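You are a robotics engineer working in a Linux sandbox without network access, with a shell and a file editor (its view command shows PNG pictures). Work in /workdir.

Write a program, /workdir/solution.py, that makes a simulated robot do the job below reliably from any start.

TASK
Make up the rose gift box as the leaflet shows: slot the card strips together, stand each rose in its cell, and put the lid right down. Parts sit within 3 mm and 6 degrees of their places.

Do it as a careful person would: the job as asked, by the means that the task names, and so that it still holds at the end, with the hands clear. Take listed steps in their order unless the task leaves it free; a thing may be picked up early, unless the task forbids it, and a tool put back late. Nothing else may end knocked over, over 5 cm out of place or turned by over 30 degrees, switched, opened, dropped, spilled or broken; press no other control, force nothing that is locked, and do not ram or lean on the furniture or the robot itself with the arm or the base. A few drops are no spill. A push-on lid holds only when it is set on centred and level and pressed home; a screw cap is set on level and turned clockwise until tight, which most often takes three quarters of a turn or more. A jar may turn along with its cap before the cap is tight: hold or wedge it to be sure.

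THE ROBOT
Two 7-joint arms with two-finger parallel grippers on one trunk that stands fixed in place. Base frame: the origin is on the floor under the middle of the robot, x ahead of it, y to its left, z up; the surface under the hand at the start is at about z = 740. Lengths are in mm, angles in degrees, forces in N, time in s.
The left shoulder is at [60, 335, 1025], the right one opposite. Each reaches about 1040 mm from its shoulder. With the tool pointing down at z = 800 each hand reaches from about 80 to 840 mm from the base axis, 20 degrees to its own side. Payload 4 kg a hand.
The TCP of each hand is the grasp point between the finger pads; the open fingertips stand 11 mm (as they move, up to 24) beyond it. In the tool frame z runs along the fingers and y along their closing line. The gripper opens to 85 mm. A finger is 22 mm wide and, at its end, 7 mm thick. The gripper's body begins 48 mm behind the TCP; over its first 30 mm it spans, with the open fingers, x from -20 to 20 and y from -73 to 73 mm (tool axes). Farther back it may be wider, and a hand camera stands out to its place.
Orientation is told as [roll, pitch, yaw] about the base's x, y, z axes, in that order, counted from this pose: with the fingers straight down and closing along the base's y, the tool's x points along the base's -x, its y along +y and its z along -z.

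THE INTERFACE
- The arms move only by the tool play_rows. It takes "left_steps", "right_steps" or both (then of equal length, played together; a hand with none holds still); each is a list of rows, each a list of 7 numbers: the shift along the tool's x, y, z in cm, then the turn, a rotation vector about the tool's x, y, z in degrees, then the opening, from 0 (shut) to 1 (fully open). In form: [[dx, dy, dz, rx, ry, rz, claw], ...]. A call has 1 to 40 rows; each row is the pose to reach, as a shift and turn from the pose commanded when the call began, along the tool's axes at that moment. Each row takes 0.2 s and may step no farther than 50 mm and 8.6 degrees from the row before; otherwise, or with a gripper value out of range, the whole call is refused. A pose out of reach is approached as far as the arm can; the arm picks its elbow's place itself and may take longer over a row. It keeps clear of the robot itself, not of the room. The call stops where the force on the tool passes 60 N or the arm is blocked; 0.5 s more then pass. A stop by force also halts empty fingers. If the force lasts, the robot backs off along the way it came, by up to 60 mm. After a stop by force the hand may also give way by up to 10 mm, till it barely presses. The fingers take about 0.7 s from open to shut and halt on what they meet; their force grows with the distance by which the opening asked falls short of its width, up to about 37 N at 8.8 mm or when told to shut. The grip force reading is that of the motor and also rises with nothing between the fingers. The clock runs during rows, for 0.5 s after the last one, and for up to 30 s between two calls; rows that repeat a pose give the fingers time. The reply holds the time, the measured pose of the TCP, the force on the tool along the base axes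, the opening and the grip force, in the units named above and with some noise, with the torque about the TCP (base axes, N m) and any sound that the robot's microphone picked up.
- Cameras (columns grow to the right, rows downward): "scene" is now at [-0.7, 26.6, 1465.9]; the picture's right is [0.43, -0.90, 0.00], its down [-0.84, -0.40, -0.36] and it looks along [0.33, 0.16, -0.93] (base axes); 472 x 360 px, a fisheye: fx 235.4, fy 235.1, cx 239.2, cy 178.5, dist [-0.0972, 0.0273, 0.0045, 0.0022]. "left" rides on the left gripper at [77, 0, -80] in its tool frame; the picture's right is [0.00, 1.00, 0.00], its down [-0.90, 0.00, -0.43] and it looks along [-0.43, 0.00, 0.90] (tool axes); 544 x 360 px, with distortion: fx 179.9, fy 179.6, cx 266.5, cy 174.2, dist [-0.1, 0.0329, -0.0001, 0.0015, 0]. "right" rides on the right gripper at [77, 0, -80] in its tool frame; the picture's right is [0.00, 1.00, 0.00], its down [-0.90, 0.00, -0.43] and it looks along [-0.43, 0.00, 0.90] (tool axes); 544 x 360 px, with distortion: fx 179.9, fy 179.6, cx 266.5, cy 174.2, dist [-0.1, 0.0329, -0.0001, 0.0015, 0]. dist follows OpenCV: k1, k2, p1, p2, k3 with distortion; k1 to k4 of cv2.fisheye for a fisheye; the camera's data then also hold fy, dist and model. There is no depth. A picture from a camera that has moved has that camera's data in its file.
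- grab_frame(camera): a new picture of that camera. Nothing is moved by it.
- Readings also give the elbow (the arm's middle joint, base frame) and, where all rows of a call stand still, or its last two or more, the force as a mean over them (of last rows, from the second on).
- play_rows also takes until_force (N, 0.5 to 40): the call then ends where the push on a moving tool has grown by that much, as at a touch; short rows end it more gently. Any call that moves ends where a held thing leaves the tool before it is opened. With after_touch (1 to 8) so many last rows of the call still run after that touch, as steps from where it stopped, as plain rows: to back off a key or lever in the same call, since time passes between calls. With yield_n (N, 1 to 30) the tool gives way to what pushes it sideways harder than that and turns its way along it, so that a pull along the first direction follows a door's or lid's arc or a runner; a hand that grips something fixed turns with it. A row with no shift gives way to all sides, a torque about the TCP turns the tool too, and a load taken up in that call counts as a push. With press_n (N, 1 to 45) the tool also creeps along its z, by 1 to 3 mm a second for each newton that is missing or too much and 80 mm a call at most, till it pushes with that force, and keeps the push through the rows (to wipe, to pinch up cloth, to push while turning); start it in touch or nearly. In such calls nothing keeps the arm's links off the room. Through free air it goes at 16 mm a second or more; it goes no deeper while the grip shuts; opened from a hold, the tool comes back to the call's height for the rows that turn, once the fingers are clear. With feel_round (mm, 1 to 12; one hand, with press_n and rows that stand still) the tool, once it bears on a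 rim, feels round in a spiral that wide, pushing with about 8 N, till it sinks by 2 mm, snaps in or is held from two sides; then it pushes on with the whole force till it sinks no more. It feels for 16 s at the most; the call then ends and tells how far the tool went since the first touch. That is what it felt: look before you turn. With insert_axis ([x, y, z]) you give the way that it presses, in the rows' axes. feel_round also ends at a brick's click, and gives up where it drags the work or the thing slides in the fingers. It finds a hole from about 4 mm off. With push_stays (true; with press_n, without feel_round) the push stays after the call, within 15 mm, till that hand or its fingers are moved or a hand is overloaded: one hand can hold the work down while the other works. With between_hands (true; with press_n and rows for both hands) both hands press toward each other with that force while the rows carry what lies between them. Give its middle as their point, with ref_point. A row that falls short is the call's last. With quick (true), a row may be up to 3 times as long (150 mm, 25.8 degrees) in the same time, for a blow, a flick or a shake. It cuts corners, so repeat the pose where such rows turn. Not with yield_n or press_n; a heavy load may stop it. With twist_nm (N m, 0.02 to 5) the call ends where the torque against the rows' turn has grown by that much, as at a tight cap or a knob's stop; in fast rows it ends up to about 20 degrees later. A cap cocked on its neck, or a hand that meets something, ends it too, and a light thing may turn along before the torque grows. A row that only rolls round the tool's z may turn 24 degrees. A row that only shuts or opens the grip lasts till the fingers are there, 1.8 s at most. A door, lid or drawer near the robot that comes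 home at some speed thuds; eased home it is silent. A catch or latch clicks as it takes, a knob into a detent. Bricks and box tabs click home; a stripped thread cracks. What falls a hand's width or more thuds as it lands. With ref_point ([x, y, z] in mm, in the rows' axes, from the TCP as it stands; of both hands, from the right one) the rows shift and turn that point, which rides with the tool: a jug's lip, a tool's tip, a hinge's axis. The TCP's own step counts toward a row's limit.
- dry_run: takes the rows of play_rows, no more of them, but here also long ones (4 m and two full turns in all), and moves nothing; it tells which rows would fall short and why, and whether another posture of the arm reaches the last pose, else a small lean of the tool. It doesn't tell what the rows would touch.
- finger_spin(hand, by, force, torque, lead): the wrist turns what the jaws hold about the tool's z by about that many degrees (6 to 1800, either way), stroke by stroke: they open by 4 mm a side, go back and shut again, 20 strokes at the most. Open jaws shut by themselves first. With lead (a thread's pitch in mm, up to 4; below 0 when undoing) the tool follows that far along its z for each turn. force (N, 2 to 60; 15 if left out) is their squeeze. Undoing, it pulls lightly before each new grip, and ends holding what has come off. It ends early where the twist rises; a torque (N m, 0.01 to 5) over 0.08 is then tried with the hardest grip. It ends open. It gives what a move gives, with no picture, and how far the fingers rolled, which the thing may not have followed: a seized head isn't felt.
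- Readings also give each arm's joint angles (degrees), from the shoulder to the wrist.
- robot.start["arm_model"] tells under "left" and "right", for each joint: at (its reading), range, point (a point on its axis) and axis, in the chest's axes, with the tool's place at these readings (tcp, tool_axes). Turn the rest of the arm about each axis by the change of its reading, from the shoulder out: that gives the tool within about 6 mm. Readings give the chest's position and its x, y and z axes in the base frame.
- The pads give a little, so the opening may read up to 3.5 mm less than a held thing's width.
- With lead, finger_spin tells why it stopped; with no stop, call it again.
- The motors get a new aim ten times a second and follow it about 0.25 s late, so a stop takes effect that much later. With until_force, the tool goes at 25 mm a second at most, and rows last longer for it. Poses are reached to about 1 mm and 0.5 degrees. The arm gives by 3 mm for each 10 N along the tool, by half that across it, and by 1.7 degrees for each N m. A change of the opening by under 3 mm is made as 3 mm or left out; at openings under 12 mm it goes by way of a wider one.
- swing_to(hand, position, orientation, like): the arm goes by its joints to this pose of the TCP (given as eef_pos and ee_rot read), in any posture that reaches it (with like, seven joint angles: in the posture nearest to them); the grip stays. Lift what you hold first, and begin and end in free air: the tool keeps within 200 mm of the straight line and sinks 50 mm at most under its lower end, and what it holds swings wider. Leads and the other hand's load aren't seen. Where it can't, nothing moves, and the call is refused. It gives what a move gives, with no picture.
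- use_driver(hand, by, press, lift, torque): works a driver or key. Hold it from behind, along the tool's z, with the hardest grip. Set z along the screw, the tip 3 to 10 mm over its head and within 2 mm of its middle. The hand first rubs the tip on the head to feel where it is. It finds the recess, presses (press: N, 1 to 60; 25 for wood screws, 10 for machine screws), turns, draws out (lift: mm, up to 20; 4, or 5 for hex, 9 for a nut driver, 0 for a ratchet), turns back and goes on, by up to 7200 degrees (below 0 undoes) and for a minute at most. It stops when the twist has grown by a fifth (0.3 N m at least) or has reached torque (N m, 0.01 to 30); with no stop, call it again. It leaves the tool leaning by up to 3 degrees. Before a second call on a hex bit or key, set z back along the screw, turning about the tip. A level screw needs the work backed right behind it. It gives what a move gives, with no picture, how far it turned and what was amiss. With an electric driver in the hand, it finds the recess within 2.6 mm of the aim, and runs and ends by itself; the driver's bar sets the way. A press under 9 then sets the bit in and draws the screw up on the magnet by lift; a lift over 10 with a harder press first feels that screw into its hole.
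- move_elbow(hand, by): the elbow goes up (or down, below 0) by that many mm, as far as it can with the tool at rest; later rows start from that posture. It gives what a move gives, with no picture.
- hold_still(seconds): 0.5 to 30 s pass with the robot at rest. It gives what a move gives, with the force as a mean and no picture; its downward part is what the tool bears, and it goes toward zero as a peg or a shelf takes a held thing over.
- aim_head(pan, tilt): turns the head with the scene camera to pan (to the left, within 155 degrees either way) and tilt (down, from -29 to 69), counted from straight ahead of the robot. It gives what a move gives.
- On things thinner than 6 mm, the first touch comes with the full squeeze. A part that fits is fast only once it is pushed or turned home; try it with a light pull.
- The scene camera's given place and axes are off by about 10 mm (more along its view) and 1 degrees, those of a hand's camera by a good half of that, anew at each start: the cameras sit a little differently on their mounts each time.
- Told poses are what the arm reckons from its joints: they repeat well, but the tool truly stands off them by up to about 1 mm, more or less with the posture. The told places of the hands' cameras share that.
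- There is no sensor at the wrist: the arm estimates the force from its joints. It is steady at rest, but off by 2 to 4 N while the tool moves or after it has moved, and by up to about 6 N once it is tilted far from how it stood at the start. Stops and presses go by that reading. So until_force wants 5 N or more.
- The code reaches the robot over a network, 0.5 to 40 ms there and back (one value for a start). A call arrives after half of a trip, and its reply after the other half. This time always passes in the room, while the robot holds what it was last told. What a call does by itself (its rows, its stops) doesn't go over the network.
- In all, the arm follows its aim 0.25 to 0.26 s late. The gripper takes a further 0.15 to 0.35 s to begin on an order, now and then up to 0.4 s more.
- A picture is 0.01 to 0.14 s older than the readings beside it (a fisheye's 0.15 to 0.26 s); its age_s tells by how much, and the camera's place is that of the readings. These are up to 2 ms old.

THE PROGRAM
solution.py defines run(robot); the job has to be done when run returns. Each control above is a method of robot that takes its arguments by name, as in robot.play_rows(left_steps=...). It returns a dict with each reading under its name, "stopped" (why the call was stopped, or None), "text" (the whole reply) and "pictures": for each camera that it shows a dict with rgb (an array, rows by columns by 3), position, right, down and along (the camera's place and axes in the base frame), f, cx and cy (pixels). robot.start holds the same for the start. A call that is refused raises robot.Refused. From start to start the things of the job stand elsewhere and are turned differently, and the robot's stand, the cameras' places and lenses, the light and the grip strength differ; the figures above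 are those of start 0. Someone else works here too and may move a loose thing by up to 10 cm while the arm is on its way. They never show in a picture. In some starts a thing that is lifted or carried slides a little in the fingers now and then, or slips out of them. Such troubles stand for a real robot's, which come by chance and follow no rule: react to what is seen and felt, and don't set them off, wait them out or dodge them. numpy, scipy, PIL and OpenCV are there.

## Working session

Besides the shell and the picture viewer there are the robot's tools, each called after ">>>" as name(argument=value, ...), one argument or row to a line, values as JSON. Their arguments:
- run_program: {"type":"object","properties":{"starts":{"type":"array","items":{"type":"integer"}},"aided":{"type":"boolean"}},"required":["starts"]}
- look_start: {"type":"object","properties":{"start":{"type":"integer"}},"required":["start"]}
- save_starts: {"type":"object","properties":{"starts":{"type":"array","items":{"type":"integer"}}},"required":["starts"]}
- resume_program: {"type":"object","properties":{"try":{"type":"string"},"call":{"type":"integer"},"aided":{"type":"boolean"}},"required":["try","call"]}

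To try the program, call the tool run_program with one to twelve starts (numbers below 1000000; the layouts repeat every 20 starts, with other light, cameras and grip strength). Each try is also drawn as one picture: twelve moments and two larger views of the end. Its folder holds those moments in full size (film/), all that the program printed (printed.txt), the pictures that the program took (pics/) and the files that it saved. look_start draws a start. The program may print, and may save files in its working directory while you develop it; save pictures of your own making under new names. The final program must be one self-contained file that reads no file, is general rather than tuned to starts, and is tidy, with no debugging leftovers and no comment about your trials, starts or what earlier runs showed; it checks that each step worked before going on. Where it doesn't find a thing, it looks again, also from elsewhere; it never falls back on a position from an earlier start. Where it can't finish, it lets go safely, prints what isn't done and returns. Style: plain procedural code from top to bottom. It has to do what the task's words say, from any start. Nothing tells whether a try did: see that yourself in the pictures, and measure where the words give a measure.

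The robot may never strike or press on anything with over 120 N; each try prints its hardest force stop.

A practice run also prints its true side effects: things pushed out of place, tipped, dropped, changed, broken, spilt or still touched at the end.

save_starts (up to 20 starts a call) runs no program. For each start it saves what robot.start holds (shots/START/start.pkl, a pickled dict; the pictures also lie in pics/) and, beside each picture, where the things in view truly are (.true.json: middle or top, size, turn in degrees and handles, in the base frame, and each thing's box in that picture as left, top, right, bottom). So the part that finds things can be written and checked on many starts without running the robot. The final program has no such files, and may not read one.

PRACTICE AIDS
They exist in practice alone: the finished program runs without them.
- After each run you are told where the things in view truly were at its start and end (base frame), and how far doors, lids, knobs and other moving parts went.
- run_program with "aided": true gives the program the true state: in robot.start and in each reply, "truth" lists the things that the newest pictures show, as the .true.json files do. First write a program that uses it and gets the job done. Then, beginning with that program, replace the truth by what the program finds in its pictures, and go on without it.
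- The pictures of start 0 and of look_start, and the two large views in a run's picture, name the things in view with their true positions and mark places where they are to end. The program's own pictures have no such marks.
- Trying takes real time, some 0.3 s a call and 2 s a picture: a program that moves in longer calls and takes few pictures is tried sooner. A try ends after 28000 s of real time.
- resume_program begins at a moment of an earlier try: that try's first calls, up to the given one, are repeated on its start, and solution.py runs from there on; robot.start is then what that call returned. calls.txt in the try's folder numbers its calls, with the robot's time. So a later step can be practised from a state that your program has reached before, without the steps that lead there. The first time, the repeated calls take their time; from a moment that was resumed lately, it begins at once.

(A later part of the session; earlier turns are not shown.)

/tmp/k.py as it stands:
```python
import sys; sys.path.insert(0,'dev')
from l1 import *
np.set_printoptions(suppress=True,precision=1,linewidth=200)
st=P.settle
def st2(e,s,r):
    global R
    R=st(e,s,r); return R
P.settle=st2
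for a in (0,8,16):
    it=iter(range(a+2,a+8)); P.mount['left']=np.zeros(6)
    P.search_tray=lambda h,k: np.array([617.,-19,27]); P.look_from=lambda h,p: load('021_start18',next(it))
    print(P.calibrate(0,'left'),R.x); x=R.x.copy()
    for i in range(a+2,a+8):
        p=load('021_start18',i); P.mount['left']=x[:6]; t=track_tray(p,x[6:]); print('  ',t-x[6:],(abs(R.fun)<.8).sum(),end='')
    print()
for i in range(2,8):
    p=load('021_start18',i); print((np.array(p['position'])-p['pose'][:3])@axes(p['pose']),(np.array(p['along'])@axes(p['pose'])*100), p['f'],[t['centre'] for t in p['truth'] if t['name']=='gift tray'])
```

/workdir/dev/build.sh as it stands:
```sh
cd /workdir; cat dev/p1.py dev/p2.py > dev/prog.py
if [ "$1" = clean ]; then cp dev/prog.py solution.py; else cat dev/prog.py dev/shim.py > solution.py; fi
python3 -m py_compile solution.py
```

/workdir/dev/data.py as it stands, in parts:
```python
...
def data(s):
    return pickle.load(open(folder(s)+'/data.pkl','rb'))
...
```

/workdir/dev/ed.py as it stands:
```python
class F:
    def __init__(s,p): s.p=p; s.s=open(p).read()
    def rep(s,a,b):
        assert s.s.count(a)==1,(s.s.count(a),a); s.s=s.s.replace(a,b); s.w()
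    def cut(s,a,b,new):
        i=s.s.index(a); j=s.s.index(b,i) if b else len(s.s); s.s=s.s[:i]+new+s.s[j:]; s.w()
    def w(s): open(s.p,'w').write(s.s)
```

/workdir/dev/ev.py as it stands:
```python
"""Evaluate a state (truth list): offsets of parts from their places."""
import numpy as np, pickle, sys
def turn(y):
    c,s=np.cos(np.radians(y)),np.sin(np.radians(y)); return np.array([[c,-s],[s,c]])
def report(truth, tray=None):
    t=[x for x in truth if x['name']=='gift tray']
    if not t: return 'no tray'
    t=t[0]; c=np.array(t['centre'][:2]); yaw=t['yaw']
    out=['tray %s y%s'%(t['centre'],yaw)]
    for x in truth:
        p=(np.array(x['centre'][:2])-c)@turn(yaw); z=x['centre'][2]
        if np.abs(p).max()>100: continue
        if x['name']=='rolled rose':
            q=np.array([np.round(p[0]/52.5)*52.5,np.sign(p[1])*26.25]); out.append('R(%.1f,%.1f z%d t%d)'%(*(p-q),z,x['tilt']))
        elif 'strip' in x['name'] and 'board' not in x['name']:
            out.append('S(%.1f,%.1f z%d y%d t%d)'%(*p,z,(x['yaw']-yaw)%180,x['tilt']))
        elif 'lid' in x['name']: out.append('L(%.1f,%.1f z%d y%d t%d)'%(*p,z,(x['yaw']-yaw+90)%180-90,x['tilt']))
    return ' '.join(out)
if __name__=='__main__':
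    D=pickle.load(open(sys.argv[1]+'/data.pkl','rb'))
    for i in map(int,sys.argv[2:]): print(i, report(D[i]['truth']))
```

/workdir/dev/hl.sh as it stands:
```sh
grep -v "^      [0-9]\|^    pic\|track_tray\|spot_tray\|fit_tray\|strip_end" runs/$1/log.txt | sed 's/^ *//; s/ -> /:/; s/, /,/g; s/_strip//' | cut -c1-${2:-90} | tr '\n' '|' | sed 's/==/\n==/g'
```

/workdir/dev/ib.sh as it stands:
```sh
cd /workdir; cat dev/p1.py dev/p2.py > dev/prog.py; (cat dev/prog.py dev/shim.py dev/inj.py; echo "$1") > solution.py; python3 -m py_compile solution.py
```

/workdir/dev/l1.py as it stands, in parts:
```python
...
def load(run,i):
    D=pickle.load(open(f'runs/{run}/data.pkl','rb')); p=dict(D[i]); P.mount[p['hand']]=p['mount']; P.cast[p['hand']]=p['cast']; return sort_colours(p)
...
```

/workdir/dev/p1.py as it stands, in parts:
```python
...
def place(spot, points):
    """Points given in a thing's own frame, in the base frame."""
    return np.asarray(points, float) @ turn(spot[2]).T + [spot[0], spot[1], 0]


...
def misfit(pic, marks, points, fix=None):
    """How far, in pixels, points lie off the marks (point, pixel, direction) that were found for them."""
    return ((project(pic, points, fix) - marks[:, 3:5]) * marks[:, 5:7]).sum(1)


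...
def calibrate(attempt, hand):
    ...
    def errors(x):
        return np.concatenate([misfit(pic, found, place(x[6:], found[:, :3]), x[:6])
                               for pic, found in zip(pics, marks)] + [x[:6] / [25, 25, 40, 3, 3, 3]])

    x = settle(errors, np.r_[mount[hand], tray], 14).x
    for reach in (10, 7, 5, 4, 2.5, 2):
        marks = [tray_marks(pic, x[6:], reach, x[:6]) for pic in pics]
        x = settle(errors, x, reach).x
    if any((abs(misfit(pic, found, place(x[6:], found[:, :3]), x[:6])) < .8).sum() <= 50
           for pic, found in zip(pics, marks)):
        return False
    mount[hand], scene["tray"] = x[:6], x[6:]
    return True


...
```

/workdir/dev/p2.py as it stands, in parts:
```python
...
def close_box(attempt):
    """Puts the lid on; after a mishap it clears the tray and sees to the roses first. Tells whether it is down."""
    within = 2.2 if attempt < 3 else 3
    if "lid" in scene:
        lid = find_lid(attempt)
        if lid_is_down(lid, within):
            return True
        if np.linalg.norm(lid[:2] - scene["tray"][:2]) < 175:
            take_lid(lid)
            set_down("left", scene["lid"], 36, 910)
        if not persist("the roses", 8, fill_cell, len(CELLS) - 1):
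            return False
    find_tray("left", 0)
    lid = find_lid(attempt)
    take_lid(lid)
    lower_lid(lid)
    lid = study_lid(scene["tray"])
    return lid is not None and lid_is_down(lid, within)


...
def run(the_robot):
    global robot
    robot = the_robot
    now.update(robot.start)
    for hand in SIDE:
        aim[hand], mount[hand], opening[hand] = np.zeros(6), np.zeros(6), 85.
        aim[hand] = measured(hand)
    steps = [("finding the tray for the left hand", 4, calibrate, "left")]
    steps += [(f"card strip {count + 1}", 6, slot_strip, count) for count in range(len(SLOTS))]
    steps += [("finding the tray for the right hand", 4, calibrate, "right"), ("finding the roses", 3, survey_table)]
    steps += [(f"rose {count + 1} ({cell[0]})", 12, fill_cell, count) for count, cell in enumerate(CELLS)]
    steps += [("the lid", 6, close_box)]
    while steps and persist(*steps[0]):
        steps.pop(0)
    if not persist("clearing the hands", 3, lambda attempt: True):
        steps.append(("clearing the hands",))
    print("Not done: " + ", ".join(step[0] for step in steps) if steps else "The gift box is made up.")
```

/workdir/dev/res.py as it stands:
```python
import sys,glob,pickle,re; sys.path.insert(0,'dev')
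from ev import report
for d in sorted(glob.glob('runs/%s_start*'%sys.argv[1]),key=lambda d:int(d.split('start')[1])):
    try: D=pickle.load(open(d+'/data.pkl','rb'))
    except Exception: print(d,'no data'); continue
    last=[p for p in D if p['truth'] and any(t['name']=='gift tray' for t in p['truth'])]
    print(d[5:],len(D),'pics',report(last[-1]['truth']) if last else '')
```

```bash
cd /workdir && cat > /tmp/e.py <<'E'
import sys; sys.path.insert(0,'dev')
from ed import F
f=F('dev/p1.py')
f.rep('''    if any((abs(misfit(pic, found, place(x[6:], found[:, :3]), x[:6])) < .8).sum() <= 50
           for pic, found in zip(pics, marks)):
''','''    if sum((abs(misfit(pic, found, place(x[6:], found[:, :3]), x[:6])) < .8).sum() > 50
           for pic, found in zip(pics, marks)) < 5:
''')
f=F('dev/p2.py')
f.rep(', 12, fill_cell, count)',', 16, fill_cell, count)')
f.rep('"the roses", 8, fill_cell','"the roses", 16, fill_cell')
E
python3 /tmp/e.py; sh dev/build.sh; python3 dev/k.py 021 | cut -c1-400
```

```text
1l  d0.0,0.00 s0.91; 1r  d0.0,0.00 s0.97; 15l  d0.0,0.00 s0.93; 15r  d0.0,0.00 s0.95; 16l  d0.0,0.00 s0.93; 16r  d0.0,0.00 s0.98; 17l  d0.0,0.00 s0.92; 17r  d0.0,0.00 s0.96; 18l  d21.6,0.79 s0.36[ -2.8   0.2 -21.6  -0.3  -0.5   0.8]; 19l  d0.0,0.00 s0.90; 19r  d0.0,0.00 s0.98; 2l  d0.0,0.00 s0.91; 2r  d0.0,0.00 s0.77; 5l  d0.0,0.00 s0.95; 5r  d0.0,0.00 s0.89
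```

>>> run_program(
  starts=[18,2,6,7,9,0],
  aided=true,
)

```text
start 18: the program ran to its end; ended at 967 s after 625 calls; force stops 0; side effects: none; picture: runs/022_start18/film.png
truly, at the start (base frame, mm): gift tray middle [629.0, -27.0, 755.0], turned -155.0 degrees; long card strip middle [530.0, 273.0, 757.0], turned -84.0 degrees; short card strip middle [490.0, 268.0, 757.0], turned -84.0 degrees; short card strip middle [450.0, 264.0, 757.0], turned -84.0 degrees; rolled rose middle [671.0, -229.0, 774.0], turned 162.0 degrees; rolled rose middle [479.0, -246.0, 774.0], turned -38.0 degrees; rolled rose middle [595.0, -306.0, 774.0], turned -115.0 degrees; rolled rose middle [536.0, -406.0, 774.0], turned 85.0 degrees; rolled rose middle [640.0, -429.0, 760.0], turned 167.0 degrees; rolled rose middle [524.0, -332.0, 774.0], turned -41.0 degrees; clear lid middle [679.0, 361.0, 785.0], turned 95.0 degrees; gift rose board middle [552.0, -305.0, 747.0], turned -82.0 degrees; card strip board middle [560.0, 276.0, 747.0], turned -84.0 degrees
truly, at the end (base frame, mm): gift tray middle [630.0, -31.0, 755.0], turned -154.0 degrees; long card strip middle [630.0, -31.0, 757.0], turned -154.0 degrees; short card strip middle [606.0, -42.0, 757.0], turned -65.0 degrees; short card strip middle [654.0, -19.0, 757.0], turned -65.0 degrees; rolled rose middle [688.0, -32.0, 764.0], turned 173.0 degrees; rolled rose middle [641.0, -53.0, 764.0], turned -30.0 degrees; rolled rose middle [593.0, -78.0, 764.0], turned -98.0 degrees; rolled rose middle [667.0, 16.0, 764.0], turned 115.0 degrees; rolled rose middle [618.0, -7.0, 764.0], turned -163.0 degrees; rolled rose middle [571.0, -31.0, 764.0], turned -20.0 degrees; clear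 lid middle [631.0, -31.0, 779.0], turned 26.0 degrees; gift rose board middle [552.0, -305.0, 747.0], turned -82.0 degrees; card strip board middle [561.0, 276.0, 747.0], turned -84.0 degrees; satin petal box middle [460.0, -705.0, 755.0], turned -91.0 degrees
Trouble with card strip 2: it has slipped out of the hand
Trouble with the lid: it has slipped out of the hand
Trouble with the lid: it has slipped out of the hand
Trouble with the lid: it has slipped out of the hand
Trouble with the lid: it has slipped out of the hand
Trouble with the lid: it has slipped out of the hand
The gift box is made up.

start 2: the program ran to its end; ended at 805 s after 515 calls; force stops 0; side effects: none; picture: runs/022_start2/film.png
truly, at the start (base frame, mm): gift tray middle [570.0, 1.0, 755.0], turned -176.0 degrees; long card strip middle [478.0, 252.0, 757.0], turned -90.0 degrees; short card strip middle [438.0, 252.0, 757.0], turned -90.0 degrees; short card strip middle [398.0, 252.0, 757.0], turned -90.0 degrees; rolled rose middle [632.0, -140.0, 760.0], turned 99.0 degrees; rolled rose middle [530.0, -245.0, 774.0], turned -7.0 degrees; rolled rose middle [551.0, -339.0, 774.0], turned -13.0 degrees; rolled rose middle [442.0, -477.0, 760.0], turned -58.0 degrees; rolled rose middle [646.0, -449.0, 760.0], turned 55.0 degrees; rolled rose middle [477.0, -301.0, 774.0], turned -103.0 degrees; clear lid middle [654.0, 191.0, 785.0], turned 97.0 degrees; card strip board middle [508.0, 252.0, 747.0], turned -90.0 degrees; gift rose board middle [525.0, -312.0, 747.0], turned -103.0 degrees; gift box leaflet middle [862.0, -2.0, 873.0], turned -82.0 degrees
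truly, at the end (base frame, mm): gift tray middle [570.0, 0.0, 755.0], turned -176.0 degrees; long card strip middle [571.0, 0.0, 757.0], turned -176.0 degrees; short card strip middle [545.0, -2.0, 757.0], turned -86.0 degrees; short card strip middle [597.0, 2.0, 757.0], turned -86.0 degrees; rolled rose middle [625.0, -22.0, 764.0], turned -103.0 degrees; rolled rose middle [569.0, 26.0, 764.0], turned -19.0 degrees; rolled rose middle [620.0, 30.0, 764.0], turned -15.0 degrees; rolled rose middle [519.0, -29.0, 764.0], turned -34.0 degrees; rolled rose middle [573.0, -26.0, 764.0], turned 94.0 degrees; rolled rose middle [516.0, 23.0, 764.0], turned -109.0 degrees; clear lid middle [571.0, 0.0, 779.0], turned 4.0 degrees; gift rose board middle [525.0, -312.0, 747.0], turned -103.0 degrees; card strip board middle [508.0, 252.0, 747.0], turned -90.0 degrees; satin petal box middle [410.0, -705.0, 755.0], turned -91.0 degrees; hair clip box middle [510.0, -705.0, 756.0], turned -90.0 degrees
The gift box is made up.

start 6: the program ran to its end; ended at 736 s after 477 calls; force stops 0; side effects: none; picture: runs/022_start6/film.png
truly, at the start (base frame, mm): gift tray middle [472.0, 60.0, 755.0], turned -116.0 degrees; long card strip middle [391.0, 334.0, 757.0], turned -80.0 degrees; short card strip middle [352.0, 327.0, 757.0], turned -80.0 degrees; short card strip middle [312.0, 321.0, 757.0], turned -80.0 degrees; rolled rose middle [528.0, -153.0, 774.0], turned -127.0 degrees; rolled rose middle [379.0, -171.0, 774.0], turned 39.0 degrees; rolled rose middle [469.0, -286.0, 774.0], turned 76.0 degrees; rolled rose middle [340.0, -432.0, 760.0], turned -45.0 degrees; rolled rose middle [523.0, -423.0, 760.0], turned -143.0 degrees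; rolled rose middle [378.0, -239.0, 774.0], turned -107.0 degrees; clear lid middle [521.0, 375.0, 789.0], turned 67.0 degrees; gift rose board middle [405.0, -250.0, 747.0], turned -89.0 degrees; card strip board middle [421.0, 339.0, 747.0], turned -80.0 degrees; gift box leaflet middle [757.0, 8.0, 873.0], turned -86.0 degrees
truly, at the end (base frame, mm): gift tray middle [473.0, 59.0, 755.0], turned -116.0 degrees; long card strip middle [473.0, 58.0, 757.0], turned -116.0 degrees; short card strip middle [484.0, 81.0, 757.0], turned -26.0 degrees; short card strip middle [461.0, 34.0, 757.0], turned -26.0 degrees; rolled rose middle [426.0, 23.0, 764.0], turned -89.0 degrees; rolled rose middle [496.0, 48.0, 764.0], turned 71.0 degrees; rolled rose middle [472.0, 117.0, 764.0], turned 112.0 degrees; rolled rose middle [474.0, 0.0, 764.0], turned 22.0 degrees; rolled rose middle [448.0, 69.0, 764.0], turned -72.0 degrees; rolled rose middle [518.0, 95.0, 764.0], turned -47.0 degrees; clear lid middle [474.0, 59.0, 779.0], turned 64.0 degrees; card strip board middle [421.0, 339.0, 747.0], turned -80.0 degrees; gift rose board middle [405.0, -250.0, 747.0], turned -89.0 degrees; hair clip box middle [410.0, -655.0, 756.0], turned -90.0 degrees; satin petal box middle [310.0, -655.0, 755.0], turned -91.0 degrees; shipping label middle [515.0, -700.0, 815.0], turned -90.0 degrees
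Trouble with rose 1 (red): it doesn't show from close by
The gift box is made up.

start 7: the program ran to its end; ended at 774 s after 468 calls; force stops 0; side effects: none; picture: runs/022_start7/film.png
truly, at the start (base frame, mm): gift tray middle [607.0, 109.0, 755.0], turned 101.0 degrees; long card strip middle [522.0, 369.0, 757.0], turned -88.0 degrees; short card strip middle [482.0, 367.0, 757.0], turned -88.0 degrees; short card strip middle [442.0, 366.0, 757.0], turned -88.0 degrees; rolled rose middle [593.0, -77.0, 761.0], turned -70.0 degrees; rolled rose middle [489.0, -148.0, 774.0], turned 150.0 degrees; rolled rose middle [619.0, -254.0, 774.0], turned -61.0 degrees; rolled rose middle [487.0, -358.0, 760.0], turned -78.0 degrees; rolled rose middle [687.0, -313.0, 774.0], turned 72.0 degrees; rolled rose middle [568.0, -186.0, 774.0], turned 176.0 degrees; clear lid middle [697.0, 331.0, 786.0], turned -65.0 degrees; card strip board middle [552.0, 370.0, 747.0], turned -88.0 degrees; gift rose board middle [580.0, -210.0, 747.0], turned -90.0 degrees; gift box leaflet middle [903.0, 135.0, 873.0], turned -87.0 degrees
truly, at the end (base frame, mm): gift tray middle [607.0, 108.0, 755.0], turned 101.0 degrees; long card strip middle [607.0, 108.0, 757.0], turned -79.0 degrees; short card strip middle [602.0, 133.0, 757.0], turned 11.0 degrees; short card strip middle [612.0, 83.0, 757.0], turned 11.0 degrees; rolled rose middle [623.0, 163.0, 764.0], turned -102.0 degrees; rolled rose middle [581.0, 103.0, 764.0], turned -139.0 degrees; rolled rose middle [572.0, 155.0, 764.0], turned 27.0 degrees; rolled rose middle [642.0, 62.0, 764.0], turned 73.0 degrees; rolled rose middle [634.0, 112.0, 764.0], turned 65.0 degrees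; rolled rose middle [592.0, 52.0, 764.0], turned -103.0 degrees; clear lid middle [608.0, 109.0, 779.0], turned -79.0 degrees; card strip board middle [552.0, 370.0, 747.0], turned -88.0 degrees; satin petal box middle [460.0, -605.0, 755.0], turned -91.0 degrees; gift rose board middle [580.0, -210.0, 747.0], turned -90.0 degrees; hair clip box middle [560.0, -605.0, 756.0], turned -90.0 degrees; shipping label middle [665.0, -650.0, 815.0], turned -90.0 degrees
The gift box is made up.

start 9: the program ran to its end; ended at 668 s after 416 calls; force stops 0; side effects: none; picture: runs/022_start9/film.png
truly, at the start (base frame, mm): gift tray middle [635.0, -11.0, 755.0], turned -81.0 degrees; long card strip middle [587.0, 281.0, 757.0], turned -85.0 degrees; short card strip middle [548.0, 277.0, 757.0], turned -85.0 degrees; short card strip middle [508.0, 273.0, 757.0], turned -85.0 degrees; rolled rose middle [641.0, -227.0, 774.0], turned -2.0 degrees; rolled rose middle [543.0, -186.0, 760.0], turned -72.0 degrees; rolled rose middle [675.0, -309.0, 774.0], turned -85.0 degrees; rolled rose middle [589.0, -412.0, 774.0], turned 13.0 degrees; rolled rose middle [682.0, -385.0, 774.0], turned -85.0 degrees; rolled rose middle [576.0, -318.0, 774.0], turned -85.0 degrees; clear lid middle [688.0, 358.0, 789.0], turned 123.0 degrees; card strip board middle [617.0, 283.0, 747.0], turned -85.0 degrees; gift rose board middle [626.0, -313.0, 747.0], turned -85.0 degrees
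truly, at the end (base frame, mm): gift tray middle [635.0, -11.0, 755.0], turned -81.0 degrees; long card strip middle [635.0, -11.0, 757.0], turned -81.0 degrees; short card strip middle [639.0, -37.0, 757.0], turned -172.0 degrees; short card strip middle [631.0, 15.0, 757.0], turned -172.0 degrees; rolled rose middle [616.0, -67.0, 764.0], turned 80.0 degrees; rolled rose middle [661.0, -8.0, 764.0], turned 5.0 degrees; rolled rose middle [601.0, 37.0, 764.0], turned -11.0 degrees; rolled rose middle [668.0, -59.0, 764.0], turned 115.0 degrees; rolled rose middle [608.0, -16.0, 764.0], turned 12.0 degrees; rolled rose middle [652.0, 45.0, 764.0], turned 8.0 degrees; clear lid middle [635.0, -11.0, 779.0], turned 99.0 degrees; card strip board middle [615.0, 283.0, 747.0], turned -85.0 degrees; gift rose board middle [626.0, -313.0, 747.0], turned -85.0 degrees; satin petal box middle [510.0, -705.0, 755.0], turned -91.0 degrees
The gift box is made up.

start 0: the program ran to its end; ended at 715 s after 451 calls; force stops 0; side effects: none; picture: runs/022_start0/film.png
truly, at the start (base frame, mm): gift tray middle [587.0, 79.0, 755.0], turned 54.0 degrees; long card strip middle [529.0, 383.0, 757.0], turned -98.0 degrees; short card strip middle [489.0, 388.0, 757.0], turned -98.0 degrees; short card strip middle [450.0, 393.0, 757.0], turned -98.0 degrees; rolled rose middle [684.0, -165.0, 774.0], turned -16.0 degrees; rolled rose middle [508.0, -145.0, 774.0], turned -88.0 degrees; rolled rose middle [602.0, -189.0, 774.0], turned -179.0 degrees; rolled rose middle [499.0, -309.0, 774.0], turned 21.0 degrees; rolled rose middle [601.0, -278.0, 774.0], turned -122.0 degrees; rolled rose middle [530.0, -210.0, 774.0], turned -90.0 degrees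; clear lid middle [687.0, 295.0, 786.0], turned 105.0 degrees; card strip board middle [559.0, 379.0, 747.0], turned -98.0 degrees; gift rose board middle [580.0, -210.0, 747.0], turned -90.0 degrees
truly, at the end (base frame, mm): gift tray middle [587.0, 79.0, 755.0], turned 54.0 degrees; long card strip middle [587.0, 79.0, 757.0], turned -126.0 degrees; short card strip middle [572.0, 57.0, 757.0], turned -36.0 degrees; short card strip middle [602.0, 100.0, 757.0], turned -36.0 degrees; rolled rose middle [535.0, 52.0, 764.0], turned 17.0 degrees; rolled rose middle [609.0, 63.0, 764.0], turned -60.0 degrees; rolled rose middle [577.0, 21.0, 764.0], turned -147.0 degrees; rolled rose middle [598.0, 137.0, 764.0], turned -110.0 degrees; rolled rose middle [566.0, 94.0, 764.0], turned -80.0 degrees; rolled rose middle [640.0, 105.0, 764.0], turned -69.0 degrees; clear lid middle [588.0, 79.0, 779.0], turned 54.0 degrees; card strip board middle [559.0, 378.0, 747.0], turned -98.0 degrees; satin petal box middle [460.0, -605.0, 755.0], turned -91.0 degrees; gift rose board middle [580.0, -210.0, 747.0], turned -90.0 degrees; hair clip box middle [560.0, -605.0, 756.0], turned -90.0 degrees; shipping label middle [665.0, -650.0, 815.0], turned -90.0 degrees
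The gift box is made up.
```

```bash
cd /workdir && cp dev/prog.py dev/prog_022.py; python3 dev/res.py 022 | sed 's/ z7[56][47] t0//g; s/tray .*\] //; s/ z757//g; s/ t0//g' | cut -c1-220; awk '/== close_box 0/{p=1} p' runs/022_start18/log.txt | grep -B5 "HITCH" | sed 's/^ *//; s/, /,/g; s/\.0\b//g' | cut -c1-150
```

```text
022_start0 118 pics y54.0 S(0.0,0.0 y0) S(-26.6,-0.8 y90 t1) S(25.8,0.2 y90) R(0.1,-0.1) R(-0.0,-1.0) R(-0.3,0.2) R(0.9,-1.1) R(-0.2,-0.4) R(-0.3,-1.3) L(0.6,-0.8 z779 y0)
022_start2 128 pics y-176.0 S(-1.0,0.1 y0) S(25.1,0.3 y90) S(-27.1,-0.1 y90) R(-0.8,-0.5) R(-0.8,0.2) R(0.5,-0.2) R(0.4,-0.9) R(-1.2,-0.1) R(-0.2,-0.5) L(-1.0,0.1 z779 y0)
022_start6 127 pics y-116.0 S(0.9,0.4 y0) S(-24.6,0.2 y90) S(27.7,0.2 y90) R(0.5,-0.2) R(-0.2,-0.8) R(0.8,-0.1) R(0.1,0.5) R(2.0,-0.6) R(0.4,-1.6) L(-0.4,0.9 z779 y0)
022_start7 120 pics y101.0 S(0.0,0.0 y0) S(25.5,0.1 y90 t2) S(-25.5,-0.1 y90) R(-1.6,0.0) R(0.1,0.2) R(0.3,-0.9) R(0.7,0.7) R(-1.2,-1.0) R(0.4,-0.8) L(0.8,-1.2 z779 y0)
022_start9 114 pics y-81.0 S(0.0,0.0 y0) S(26.3,-0.1 y89) S(-26.3,0.1 y89 t1) R(-0.2,-1.3) R(1.1,-0.1) R(-0.2,0.2) R(0.1,-1.2) R(0.7,-1.2) R(-0.2,-0.7) L(0.0,0.0 z779 y0)
022_start18 171 pics y-154.0 S(0.0,0.0 y0) S(26.4,-0.6 y89) S(-26.8,-0.3 y89) R(0.8,0.1) R(-0.2,-1.7) R(1.4,-0.2) R(-1.4,0.2) R(0.3,-0.6) R(0.5,0.4) L(-0.9,0.4 z779 y0)
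435 l [689.2,366,866.6,5.7,2.7,94.5] e [0.4,-0.3,0.8,-0,0.1,-0] F [-1.2,-0.2,0.9] w 35.7 
436 l [685.4,363.8,826.9,5.7,2.7,94.5] e [0.1,-0.1,0.6,-0,0.1,-0] F [-0.6,0.3,1.5] w 35.7 
437 l [685.4,363.8,826.9,5.7,2.7,94.5] e [0.1,0,0.6,-0,0.1,-0] F [-0.6,0.4,1.2] w 17.5  H:clear li[0,0,43] y0 t7
438 l [685.4,363.8,856.9,5.7,2.7,94.5] e [-0.2,0,0.8,-0,0.1,-0] F [-1.6,-0.4,-1.1] w 17.5  H:clear li[0,0,43] y0 t7
439 l [685.4,363.8,880,5.7,2.7,94.5] e [-0.3,-1.2,0,0.1,0.1,-0] F [-1.7,-1.6,-2.3] w 17.5  H:clear li[0,0,42] y0 t7
HITCH 440 l [606,-39.4,906.6,0,0,24.9] [651.1,187.7,892.7,3.3,1.3,64.3] w 0 it has slipped out of the hand
--
471 l [643.9,249.1,870,0.3,-0.2,65.9] e [-0,0.1,-0.3,0.3,0,0.1] F [-1.1,-0.4,1] w 35.7 
472 l [643.8,249.3,830,0.3,-0.2,65.9] e [-0.2,0.2,-0.1,0.3,-0.1,0.1] F [-1.8,0.6,1.3] w 35.7 
473 l [643.8,249.3,830,0.3,-0.2,65.9] e [-0.4,0.2,-0.1,-0.2,-0.3,0.1] F [-1.6,-0.2,1.1] w 17.5  H:clear li[1,0,41] y0 t0
474 l [643.8,249.3,860,0.3,-0.2,65.9] e [-0,0.2,0.1,-0.2,-0.3,0.1] F [-0.1,-0.8,-0.3] w 17.5  H:clear li[1,0,41] y0 t0
475 l [643.8,249.3,880,0.3,-0.2,65.9] e [-0.3,0.1,0.7,0,-0.1,0] F [-0.7,-0.8,0.8] w 17.5  H:clear li[1,0,41] y0 t0
HITCH 476 l [605.9,-39.8,906.6,0,0,25] [622.1,85.2,895.4,0.1,0.1,42.6] w 0 it has slipped out of the hand
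--
488 l [629.5,105.4,865.8,3,-2.2,35] e [0.2,-0.2,-0,-0,-0,0.1] F [-2.3,0.2,0.6] w 36.4 
489 l [629.6,108,825.9,3,-2.2,35] e [-0.7,0.7,-0.9,0.1,-0,0.1] F [-1.2,-0.4,0.6] w 36.4 
490 l [629.6,108,825.9,3,-2.2,35] e [-0.6,-0.4,0.3,0.1,-0,0.1] F [-1.5,-0.8,0] w 17.5  H:clear li[0,0,41] y360 t4
491 l [629.6,108,855.9,3,-2.2,35] e [-0.5,-0.7,-0.1,0.1,-0,0.1] F [0.1,0,-1] w 17.5  H:clear li[0,0,41] y360 t4
492 l [629.6,108,910,3,-2.2,35] e [-0.5,-0,0.1,0.1,0.1,0.1] F [-0.6,0.5,-0.6] w 17.8  H:clear li[5,-2,66] y360 t9
HITCH 493 l [685.5,363.8,910,5.7,2.8,94.5] [633.2,123.2,909.7,3.3,-2,38.8] w 0 it has slipped out of the hand
--
534 l [690.3,364,867.1,5.5,2.9,93.8] e [0.2,-0.1,-0.1,-0,-0,-0.3] F [-0.9,0.9,0.6] w 36.4 
535 l [686.5,361.7,827.3,5.5,2.9,93.8] e [-0.1,0.4,0.2,0.1,-0,-0.2] F [-2.3,0.7,0.5] w 36.4 
536 l [686.5,361.7,827.3,5.5,2.9,93.8] e [-0.2,0.3,0.4,-0,-0,-0.2] F [-2.4,0.6,0.6] w 17.5  H:clear li[1,0,43] y0 t7
537 l [686.5,361.7,857.3,5.5,2.9,93.8] e [0.3,-0.1,0.4,-0,-0,-0.3] F [-1.9,-0.4,0.9] w 17.5  H:clear li[0,1,43] y0 t7
538 l [686.5,361.7,880,5.5,2.9,93.8] e [-0.1,-0,-0.2,0.1,-0,-0.2] F [-2.2,0.2,-0.2] w 17.5  H:clear li[0,0,42] y0 t7
HITCH 539 l [606.8,-42.7,906.6,0,0,25.7] [651.6,185.2,891.4,3.1,1.6,64.1] w 0 it has slipped out of the hand
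--
570 l [647.1,252.7,869.8,0.1,-0.3,65.3] e [0.6,0.9,0.3,0,0.2,0.1] F [-0.9,0.3,0.9] w 35.7 
571 l [647.1,252.9,829.8,0.1,-0.3,65.3] e [0.4,0,-0.2,0.1,0.2,0.1] F [-2,0,0.6] w 35.7 
572 l [647.1,252.9,829.8,0.1,-0.3,65.3] e [0.4,0.1,-0.1,0,0.1,0.1] F [-1.9,0.7,0.7] w 17.5  H:clear li[1,0,41] y360 t0
573 l [647.1,252.9,859.8,0.1,-0.3,65.3] e [-0.1,0.7,-0.1,0.1,0.2,0.1] F [-1.7,-0.9,-1.2] w 17.5  H:clear li[1,0,41] y360 t0
574 l [647.1,252.9,880,0.1,-0.3,65.3] e [-0.1,0.3,0.3,0,0.2,0.1] F [-0.9,-0.6,-1.5] w 17.8  H:clear li[5,1,66] y360 t10
HITCH 575 l [606.7,-42.7,906.6,0,0,25.8] [643.7,232.2,882.3,0.1,-0.1,62.8] w 0 it has slipped out of the hand
```

```bash
cd /workdir && sed -i 's/("the lid", 6, close_box)/("the lid", 14, close_box)/; s/within = 2.2 if attempt < 3 else 3$/within = 2.2 if attempt < 8 else 2.8/; s/{count + 1}", 6, slot_strip/{count + 1}", 8, slot_strip/' dev/p2.py && sh dev/ib.sh "DROPS={'strip':3,'rose':2,'lid':1}; RATE=45; SEED=1" && tail -2 solution.py
```

```text
    _run1(_Dropper(r))
DROPS={'strip':3,'rose':2,'lid':1}; RATE=45; SEED=1
```

>>> run_program(
  starts=[12,13,14,19,9,7],
  aided=true,
)

```text
start 12: the program ran to its end; ended at 3443 s after 1805 calls; force stops 0; side effects: none; picture: runs/023_start12/film.png
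truly, at the start (base frame, mm): gift tray middle [659.0, 11.0, 755.0], turned 178.0 degrees; long card strip middle [542.0, 341.0, 757.0], turned -90.0 degrees; short card strip middle [502.0, 341.0, 757.0], turned -90.0 degrees; short card strip middle [462.0, 341.0, 757.0], turned -90.0 degrees; rolled rose middle [653.0, -121.0, 774.0], turned -22.0 degrees; rolled rose middle [539.0, -132.0, 774.0], turned -80.0 degrees; rolled rose middle [594.0, -208.0, 774.0], turned 82.0 degrees; rolled rose middle [556.0, -280.0, 774.0], turned 20.0 degrees; rolled rose middle [653.0, -381.0, 760.0], turned 161.0 degrees; rolled rose middle [520.0, -199.0, 774.0], turned -98.0 degrees; clear lid middle [720.0, 392.0, 787.0], turned -145.0 degrees; card strip board middle [572.0, 341.0, 747.0], turned -90.0 degrees; gift rose board middle [569.0, -206.0, 747.0], turned -98.0 degrees
truly, at the end (base frame, mm): gift tray middle [652.0, -68.0, 755.0], turned 175.0 degrees; long card strip middle [650.0, -30.0, 758.0], turned -5.0 degrees; short card strip middle [502.0, 341.0, 757.0], turned -90.0 degrees; short card strip middle [462.0, 341.0, 757.0], turned -90.0 degrees; rolled rose middle [642.0, -148.0, 774.0], turned -19.0 degrees; rolled rose middle [529.0, -163.0, 774.0], turned -79.0 degrees; rolled rose middle [586.0, -238.0, 774.0], turned 84.0 degrees; rolled rose middle [551.0, -310.0, 774.0], turned 22.0 degrees; rolled rose middle [653.0, -381.0, 760.0], turned 161.0 degrees; rolled rose middle [512.0, -231.0, 774.0], turned -96.0 degrees; clear lid middle [720.0, 392.0, 787.0], turned -145.0 degrees; card strip board middle [572.0, 341.0, 747.0], turned -90.0 degrees; gift rose board middle [561.0, -237.0, 747.0], turned -96.0 degrees; satin petal box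 middle [460.0, -605.0, 755.0], turned -91.0 degrees; hair clip box middle [560.0, -605.0, 756.0], turned -90.0 degrees; shipping label middle [665.0, -650.0, 815.0], turned -90.0 degrees
DROP strip [666, 10, 866]
Trouble with card strip 1: it has slipped out of the hand
Not done: card strip 1, card strip 2, card strip 3, finding the tray for the right hand, finding the roses, rose 1 (red), rose 2 (yellow), rose 3 (pink), rose 4 (pink), rose 5 (yellow), rose 6 (red), the lid

start 13: the program ran to its end; ended at 947 s after 627 calls; force stops 0; side effects: none; picture: runs/023_start13/film.png
truly, at the start (base frame, mm): gift tray middle [450.0, -111.0, 755.0], turned 18.0 degrees; long card strip middle [398.0, 210.0, 757.0], turned -98.0 degrees; short card strip middle [359.0, 216.0, 757.0], turned -98.0 degrees; short card strip middle [319.0, 221.0, 757.0], turned -98.0 degrees; rolled rose middle [642.0, -331.0, 763.0], turned -51.0 degrees; rolled rose middle [397.0, -291.0, 774.0], turned 118.0 degrees; rolled rose middle [456.0, -390.0, 774.0], turned -106.0 degrees; rolled rose middle [347.0, -505.0, 760.0], turned 138.0 degrees; rolled rose middle [539.0, -454.0, 761.0], turned 106.0 degrees; rolled rose middle [392.0, -381.0, 774.0], turned -88.0 degrees; clear lid middle [565.0, 244.0, 786.0], turned 147.0 degrees; gift rose board middle [408.0, -376.0, 747.0], turned -106.0 degrees; card strip board middle [428.0, 206.0, 747.0], turned -98.0 degrees; gift box leaflet middle [729.0, -126.0, 873.0], turned -83.0 degrees
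truly, at the end (base frame, mm): gift tray middle [450.0, -111.0, 755.0], turned 18.0 degrees; long card strip middle [449.0, -111.0, 757.0], turned -162.0 degrees; short card strip middle [424.0, -119.0, 757.0], turned -75.0 degrees; short card strip middle [474.0, -103.0, 757.0], turned -72.0 degrees; rolled rose middle [508.0, -119.0, 764.0], turned -72.0 degrees; rolled rose middle [458.0, -136.0, 764.0], turned 124.0 degrees; rolled rose middle [409.0, -153.0, 764.0], turned -117.0 degrees; rolled rose middle [491.0, -69.0, 764.0], turned 175.0 degrees; rolled rose middle [442.0, -86.0, 764.0], turned 132.0 degrees; rolled rose middle [392.0, -103.0, 764.0], turned -48.0 degrees; clear lid middle [450.0, -112.0, 779.0], turned 18.0 degrees; gift rose board middle [408.0, -376.0, 747.0], turned -106.0 degrees; card strip board middle [428.0, 206.0, 747.0], turned -98.0 degrees
DROP strip [400, 218, 813]
Trouble with card strip 1: it has slipped out of the hand
DROP strip [458, -109, 817]
Trouble with card strip 1: it has slipped out of the hand
Trouble with rose 3 (pink): it doesn't show from close by
DROP rose [457, -97, 884]
Trouble with rose 4 (pink): it has slipped out of the hand
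DROP rose [458, -133, 816]
Trouble with rose 4 (pink): it has slipped out of the hand
Trouble with rose 4 (pink): it has slipped out of the hand
DROP lid [536, 161, 885]
Trouble with the lid: it has slipped out of the hand
The gift box is made up.

start 14: the program ran to its end; ended at 1010 s after 636 calls; force stops 0; side effects: none; picture: runs/023_start14/film.png
truly, at the start (base frame, mm): gift tray middle [516.0, 45.0, 755.0], turned -160.0 degrees; long card strip middle [430.0, 351.0, 757.0], turned -102.0 degrees; short card strip middle [391.0, 360.0, 757.0], turned -102.0 degrees; short card strip middle [351.0, 368.0, 757.0], turned -102.0 degrees; rolled rose middle [555.0, -105.0, 760.0], turned -150.0 degrees; rolled rose middle [478.0, -166.0, 760.0], turned -58.0 degrees; rolled rose middle [510.0, -320.0, 774.0], turned 118.0 degrees; rolled rose middle [429.0, -382.0, 774.0], turned 102.0 degrees; rolled rose middle [534.0, -456.0, 774.0], turned 152.0 degrees; rolled rose middle [441.0, -302.0, 774.0], turned -115.0 degrees; clear lid middle [583.0, 331.0, 789.0], turned -22.0 degrees; gift rose board middle [487.0, -322.0, 747.0], turned -115.0 degrees; card strip board middle [459.0, 345.0, 747.0], turned -102.0 degrees; gift box leaflet middle [788.0, -23.0, 873.0], turned -84.0 degrees
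truly, at the end (base frame, mm): gift tray middle [516.0, 45.0, 755.0], turned -160.0 degrees; long card strip middle [516.0, 45.0, 757.0], turned 20.0 degrees; short card strip middle [491.0, 36.0, 757.0], turned -70.0 degrees; short card strip middle [540.0, 54.0, 757.0], turned -65.0 degrees; rolled rose middle [457.0, 52.0, 764.0], turned -160.0 degrees; rolled rose middle [506.0, 70.0, 764.0], turned -68.0 degrees; rolled rose middle [476.0, 3.0, 764.0], turned 132.0 degrees; rolled rose middle [556.0, 87.0, 764.0], turned 43.0 degrees; rolled rose middle [525.0, 22.0, 764.0], turned -180.0 degrees; rolled rose middle [574.0, 39.0, 764.0], turned -87.0 degrees; clear lid middle [516.0, 45.0, 779.0], turned -160.0 degrees; card strip board middle [459.0, 345.0, 747.0], turned -102.0 degrees; gift rose board middle [487.0, -322.0, 747.0], turned -115.0 degrees; satin petal box middle [360.0, -655.0, 755.0], turned -91.0 degrees; hair clip box middle [460.0, -655.0, 756.0], turned -90.0 degrees; shipping label middle [565.0, -700.0, 815.0], turned -90.0 degrees
DROP strip [510, 42, 866]
Trouble with card strip 1: it has slipped out of the hand
DROP strip [530, 88, 817]
Trouble with card strip 3: it has slipped out of the hand
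DROP rose [520, 60, 884]
Trouble with rose 1 (red): it has slipped out of the hand
DROP rose [476, -166, 809]
Trouble with rose 2 (yellow): it has slipped out of the hand
DROP lid [523, 141, 898]
Trouble with the lid: it has slipped out of the hand
The gift box is made up.

start 19: the program ran to its end; ended at 847 s after 580 calls; force stops 0; side effects: none; picture: runs/023_start19/film.png
truly, at the start (base frame, mm): gift tray middle [450.0, 50.0, 755.0], turned -157.0 degrees; long card strip middle [438.0, 325.0, 757.0], turned -93.0 degrees; short card strip middle [398.0, 327.0, 757.0], turned -93.0 degrees; short card strip middle [358.0, 329.0, 757.0], turned -93.0 degrees; rolled rose middle [627.0, -162.0, 760.0], turned 117.0 degrees; rolled rose middle [450.0, -120.0, 760.0], turned 16.0 degrees; rolled rose middle [489.0, -262.0, 774.0], turned 44.0 degrees; rolled rose middle [445.0, -346.0, 774.0], turned -12.0 degrees; rolled rose middle [592.0, -320.0, 774.0], turned -38.0 degrees; rolled rose middle [425.0, -255.0, 774.0], turned -92.0 degrees; clear lid middle [579.0, 375.0, 789.0], turned -25.0 degrees; gift rose board middle [475.0, -256.0, 747.0], turned -92.0 degrees; card strip board middle [468.0, 324.0, 747.0], turned -93.0 degrees; gift box leaflet middle [818.0, 80.0, 873.0], turned -88.0 degrees
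truly, at the end (base frame, mm): gift tray middle [450.0, 49.0, 755.0], turned -157.0 degrees; long card strip middle [450.0, 48.0, 757.0], turned -157.0 degrees; short card strip middle [474.0, 58.0, 757.0], turned -67.0 degrees; short card strip middle [426.0, 38.0, 757.0], turned -67.0 degrees; rolled rose middle [509.0, 45.0, 764.0], turned 117.0 degrees; rolled rose middle [440.0, 73.0, 764.0], turned 3.0 degrees; rolled rose middle [412.0, 4.0, 764.0], turned 52.0 degrees; rolled rose middle [488.0, 93.0, 764.0], turned 6.0 degrees; rolled rose middle [460.0, 24.0, 764.0], turned -66.0 degrees; rolled rose middle [392.0, 53.0, 764.0], turned -46.0 degrees; clear lid middle [450.0, 48.0, 779.0], turned -157.0 degrees; card strip board middle [467.0, 324.0, 747.0], turned -93.0 degrees; gift rose board middle [475.0, -256.0, 747.0], turned -92.0 degrees; satin petal box middle [360.0, -605.0, 755.0], turned -91.0 degrees; hair clip box middle [460.0, -605.0, 756.0], turned -90.0 degrees; shipping label middle [565.0, -650.0, 815.0], turned -90.0 degrees
DROP strip [412, 184, 866]
Trouble with card strip 2: it has slipped out of the hand
DROP strip [400, 361, 807]
Trouble with card strip 3: it has slipped out of the hand
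Trouble with card strip 3: it has slipped out of the hand
DROP rose [446, -346, 829]
Trouble with rose 3 (pink): it has slipped out of the hand
DROP rose [468, 30, 884]
Trouble with rose 5 (yellow): it has slipped out of the hand
The gift box is made up.

start 9: the program ran to its end; ended at 910 s after 592 calls; force stops 0; side effects: none; picture: runs/023_start9/film.png
truly, at the start (base frame, mm): gift tray middle [635.0, -11.0, 755.0], turned -81.0 degrees; long card strip middle [587.0, 281.0, 757.0], turned -85.0 degrees; short card strip middle [548.0, 277.0, 757.0], turned -85.0 degrees; short card strip middle [508.0, 273.0, 757.0], turned -85.0 degrees; rolled rose middle [641.0, -227.0, 774.0], turned -2.0 degrees; rolled rose middle [543.0, -186.0, 760.0], turned -72.0 degrees; rolled rose middle [675.0, -309.0, 774.0], turned -85.0 degrees; rolled rose middle [589.0, -412.0, 774.0], turned 13.0 degrees; rolled rose middle [682.0, -385.0, 774.0], turned -85.0 degrees; rolled rose middle [576.0, -318.0, 774.0], turned -85.0 degrees; clear lid middle [688.0, 358.0, 789.0], turned 123.0 degrees; card strip board middle [617.0, 283.0, 747.0], turned -85.0 degrees; gift rose board middle [626.0, -313.0, 747.0], turned -85.0 degrees
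truly, at the end (base frame, mm): gift tray middle [635.0, -15.0, 755.0], turned -80.0 degrees; long card strip middle [635.0, -16.0, 757.0], turned -80.0 degrees; short card strip middle [640.0, -41.0, 757.0], turned -170.0 degrees; short card strip middle [630.0, 10.0, 757.0], turned -170.0 degrees; rolled rose middle [618.0, -71.0, 764.0], turned 81.0 degrees; rolled rose middle [660.0, -10.0, 764.0], turned 6.0 degrees; rolled rose middle [600.0, 32.0, 764.0], turned -9.0 degrees; rolled rose middle [669.0, -62.0, 764.0], turned 117.0 degrees; rolled rose middle [609.0, -20.0, 764.0], turned 13.0 degrees; rolled rose middle [652.0, 41.0, 764.0], turned 9.0 degrees; clear lid middle [635.0, -14.0, 779.0], turned 100.0 degrees; gift rose board middle [626.0, -313.0, 747.0], turned -85.0 degrees; card strip board middle [616.0, 283.0, 747.0], turned -85.0 degrees; satin petal box middle [510.0, -705.0, 755.0], turned -91.0 degrees
DROP strip [633, -2, 817]
Trouble with card strip 1: it has slipped out of the hand
DROP strip [631, -1, 824]
Trouble with card strip 1: it has slipped out of the hand
DROP strip [611, 46, 866]
Trouble with card strip 3: it has slipped out of the hand
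The gift box is made up.

start 7: the program ran to its end; ended at 872 s after 534 calls; force stops 0; side effects: none; picture: runs/023_start7/film.png
truly, at the start (base frame, mm): gift tray middle [607.0, 109.0, 755.0], turned 101.0 degrees; long card strip middle [522.0, 369.0, 757.0], turned -88.0 degrees; short card strip middle [482.0, 367.0, 757.0], turned -88.0 degrees; short card strip middle [442.0, 366.0, 757.0], turned -88.0 degrees; rolled rose middle [593.0, -77.0, 761.0], turned -70.0 degrees; rolled rose middle [489.0, -148.0, 774.0], turned 150.0 degrees; rolled rose middle [619.0, -254.0, 774.0], turned -61.0 degrees; rolled rose middle [487.0, -358.0, 760.0], turned -78.0 degrees; rolled rose middle [687.0, -313.0, 774.0], turned 72.0 degrees; rolled rose middle [568.0, -186.0, 774.0], turned 176.0 degrees; clear lid middle [697.0, 331.0, 786.0], turned -65.0 degrees; card strip board middle [552.0, 370.0, 747.0], turned -88.0 degrees; gift rose board middle [580.0, -210.0, 747.0], turned -90.0 degrees; gift box leaflet middle [903.0, 135.0, 873.0], turned -87.0 degrees
truly, at the end (base frame, mm): gift tray middle [607.0, 109.0, 755.0], turned 101.0 degrees; long card strip middle [607.0, 110.0, 757.0], turned -79.0 degrees; short card strip middle [602.0, 135.0, 757.0], turned 5.0 degrees; short card strip middle [612.0, 84.0, 757.0], turned 12.0 degrees; rolled rose middle [622.0, 165.0, 764.0], turned -101.0 degrees; rolled rose middle [581.0, 104.0, 764.0], turned -139.0 degrees; rolled rose middle [642.0, 64.0, 764.0], turned 27.0 degrees; rolled rose middle [570.0, 156.0, 764.0], turned 57.0 degrees; rolled rose middle [633.0, 114.0, 764.0], turned 65.0 degrees; rolled rose middle [592.0, 53.0, 764.0], turned -103.0 degrees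; clear lid middle [608.0, 110.0, 779.0], turned -79.0 degrees; card strip board middle [552.0, 370.0, 747.0], turned -88.0 degrees; satin petal box middle [460.0, -605.0, 755.0], turned -91.0 degrees; gift rose board middle [580.0, -210.0, 747.0], turned -90.0 degrees; hair clip box middle [560.0, -605.0, 756.0], turned -90.0 degrees; shipping label middle [665.0, -650.0, 815.0], turned -90.0 degrees
DROP rose [591, 117, 884]
Trouble with rose 3 (pink): it has slipped out of the hand
DROP rose [648, -260, 819]
Trouble with rose 4 (pink): it has slipped out of the hand
The gift box is made up.
```

```bash
cd /workdir && cat > dev/yaws.py <<'E'
import sys,pickle,numpy as np,re
for run in sys.argv[1:]:
    D=pickle.load(open(f'runs/{run}/data.pkl','rb')); last=None; out=[]
    for p in D:
        T=p['truth'] or []; t=[x for x in T if x['name']=='gift tray']
        s=[x for x in T if x['name']=='short card strip' and t and np.linalg.norm(np.array(x['centre'])-t[0]['centre'])<32 and x['tilt']<20]
        if len(s)<2: continue
        y=[(x['yaw']-t[0]['yaw'])%180-90 for x in s]
        if last is None or max(abs(np.array(y)-last))>1.5: out.append('call %d %s'%(p['call'],y)); last=np.array(y)
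    print(run,'; '.join(out))
E
python3 dev/yaws.py 023_start7 023_start13 023_start14 023_start9 019_start8 019_start3 019_start0 020_start3; grep -h "^DROP" runs/023_start7/log.txt runs/023_start14/log.txt >/dev/null; for s in 7 13 14; do grep -A1 "^DROP" runs/023_start$s/log.txt | grep -o "DROP [a-z]*\|HITCH [0-9]*" | tr '\n' ' '; echo; done; sh dev/hl.sh 023_start12 70 | sed -n 3,4p | cut -c1-700; grep -n -A16 "fit_strip" runs/023_start12/log.txt | sed -n 19,36p | sed 's/^[0-9]*[-:] *//; s/, /,/g; s/\.0\b//g' | cut -c1-140
```

```text
023_start7 call 150 [0.0, 1.0]; call 312 [-6.0, 1.0]
023_start13 call 184 [0.0, 0.0]; call 363 [-3.0, 0.0]
023_start14 call 220 [0.0, 0.0]; call 283 [0.0, 5.0]
023_start9 call 321 [0.0, 0.0]
019_start8 call 148 [-1.0, -1.0]
019_start3 call 149 [0.0, 0.0]
019_start0 call 222 [0.0, 0.0]
020_start3 call 184 [0.0, 0.0]
DROP rose HITCH 307 DROP rose HITCH 395 
DROP strip HITCH 44 DROP strip HITCH 85 DROP rose HITCH 358 DROP rose HITCH 382 DROP lid HITCH 572 
DROP strip HITCH 46 DROP strip HITCH 215 DROP rose HITCH 278 DROP rose HITCH 365 DROP lid HITCH 554 
== slot 0 0 t 43.0 calls 23|spot_board:[574.0,342.0,0.0]|spot:[542.5,339.9,90.0]|fit:[541.3,341.5,769.2,-1.0,-0.3,89.8]|sits:False|take:8|DROP strip [666.0,10.0,866.0]|HITCH 46 l [666.1,10.7,866.0,0.0,0.0,177.9] [666.0,10.7,906.5,0.0,0.0,|
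== slot 1 0 t 85.3 calls 49|fit:[646.5,30.9,757.9,-93.2,-13.5,173.9]|sits:False|pinch:None|stand_up:None|draw_free:[646.7,31.9,173.9]|fit:[643.2,24.1,759.3,-94.1,-10.2,174.2]|sits:False|pinch:None|stand_up:None|draw_free:[644.7,37.0,174.2]|fit:[643.7,21.9,759.1,-97.8,-10.1,174.6]|sits:False|pinch:None|stand_up:None|draw_free:[645.3,34.7,174.6]|fit:[642.1,20.3,759.0,-98.4,-9.9,174.9]|sits:False|pinch:None|stand_up:None|draw_free:[643.9,36.1,174.9]|fit:[640.2,22.0,759.2,-97.8,-9.8,175.4]|sits:False|pinch:None|stand_up:None|draw_free:[641.5,34.8,175.4]|fit:[640.1,22.1,759.2,-99.2,-9.7,175.3]|sits:False|
fit_strip -> [646.5,30.9,757.9,-93.2,-13.5,173.9]
sits -> False
61 l [659.3,43.8,850,2.2,-7.6,173.5] e [0.1,0.3,-0.2,0.2,-0.2,-0] F [2.5,-1.6,0.9] w 33.6 
62 l [659.3,43.8,819.6,1.9,-8.3,173.6] e [-0.3,-0.1,0.4,-0.2,0.1,0.1] F [1.9,-0.5,0] w 33.6 
63 l [652.9,43.8,785.2,1.1,-10.5,173.7] e [2.3,-0.5,9.3,-0,0.3,0.1] F [1.8,-1.4,3.9] w 33.6 MISS J [25,72,6,28,-9,90,-16] stopped in row 9 (
64 l [652.9,43.8,785.2,1.1,-10.5,173.7] e [2.1,-0.6,9,-0.1,0.5,0.1] F [1.9,-1.4,5.6] w 33.6 MISS J [25,72,6,28,-9,89,-16] stopped in row 3 (
65 l [659.3,43.8,819.6,1.9,-8.3,173.6] e [-0.7,0.6,-1.2,0.3,-0.5,0] F [1.8,0,-0.3] w 33.6 
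66 l [659.3,43.8,850,2.2,-7.6,173.5] e [0.1,0.4,-1.3,0.1,-0.4,0.1] F [2.4,-0.8,1.7] w 33.6 
67 l [608.8,48,850,0,-13.5,173.9] e [0.1,0.5,-0.8,0.4,-0.2,-0.2] F [3.3,-0.1,1.5] w 33.6 
68 l [608.8,48,831.9,0,-13.5,173.9] e [-0.8,0.4,-0.3,0.3,-0.4,-0.3] F [2.4,0.1,0.4] w 33.6 
69 l [600.6,48.8,797.8,0,-13.5,173.9] e [-0.8,0.6,-1.8,0.3,-0.4,-0.2] F [2.1,-0.1,1.9] w 33.6 
70 l [598.3,49.1,788.1,0,-13.5,173.9] e [0.4,0.7,1.7,0.4,-0.2,-0.2] F [3.5,1.2,3.9] w 34 
71 l [598.3,49.1,788.1,0,-13.5,173.9] e [-0.1,0.2,1.8,0,-0.1,0.2] F [0.8,0,6.1] w 29.2 
72 l [598.3,49.1,788.1,0,-13.5,173.9] e [-0.1,0.2,1.9,0,-0.2,0.1] F [1.9,-1,0.4] w 34.4 
73 l [608.8,48,831.9,0,-13.5,173.9] e [-0.6,0.6,-0.5,0,-0.1,0.1] F [2.3,-0.6,-0.3] w 34.4 
pinch_strip -> None
stand_up -> None
-
```

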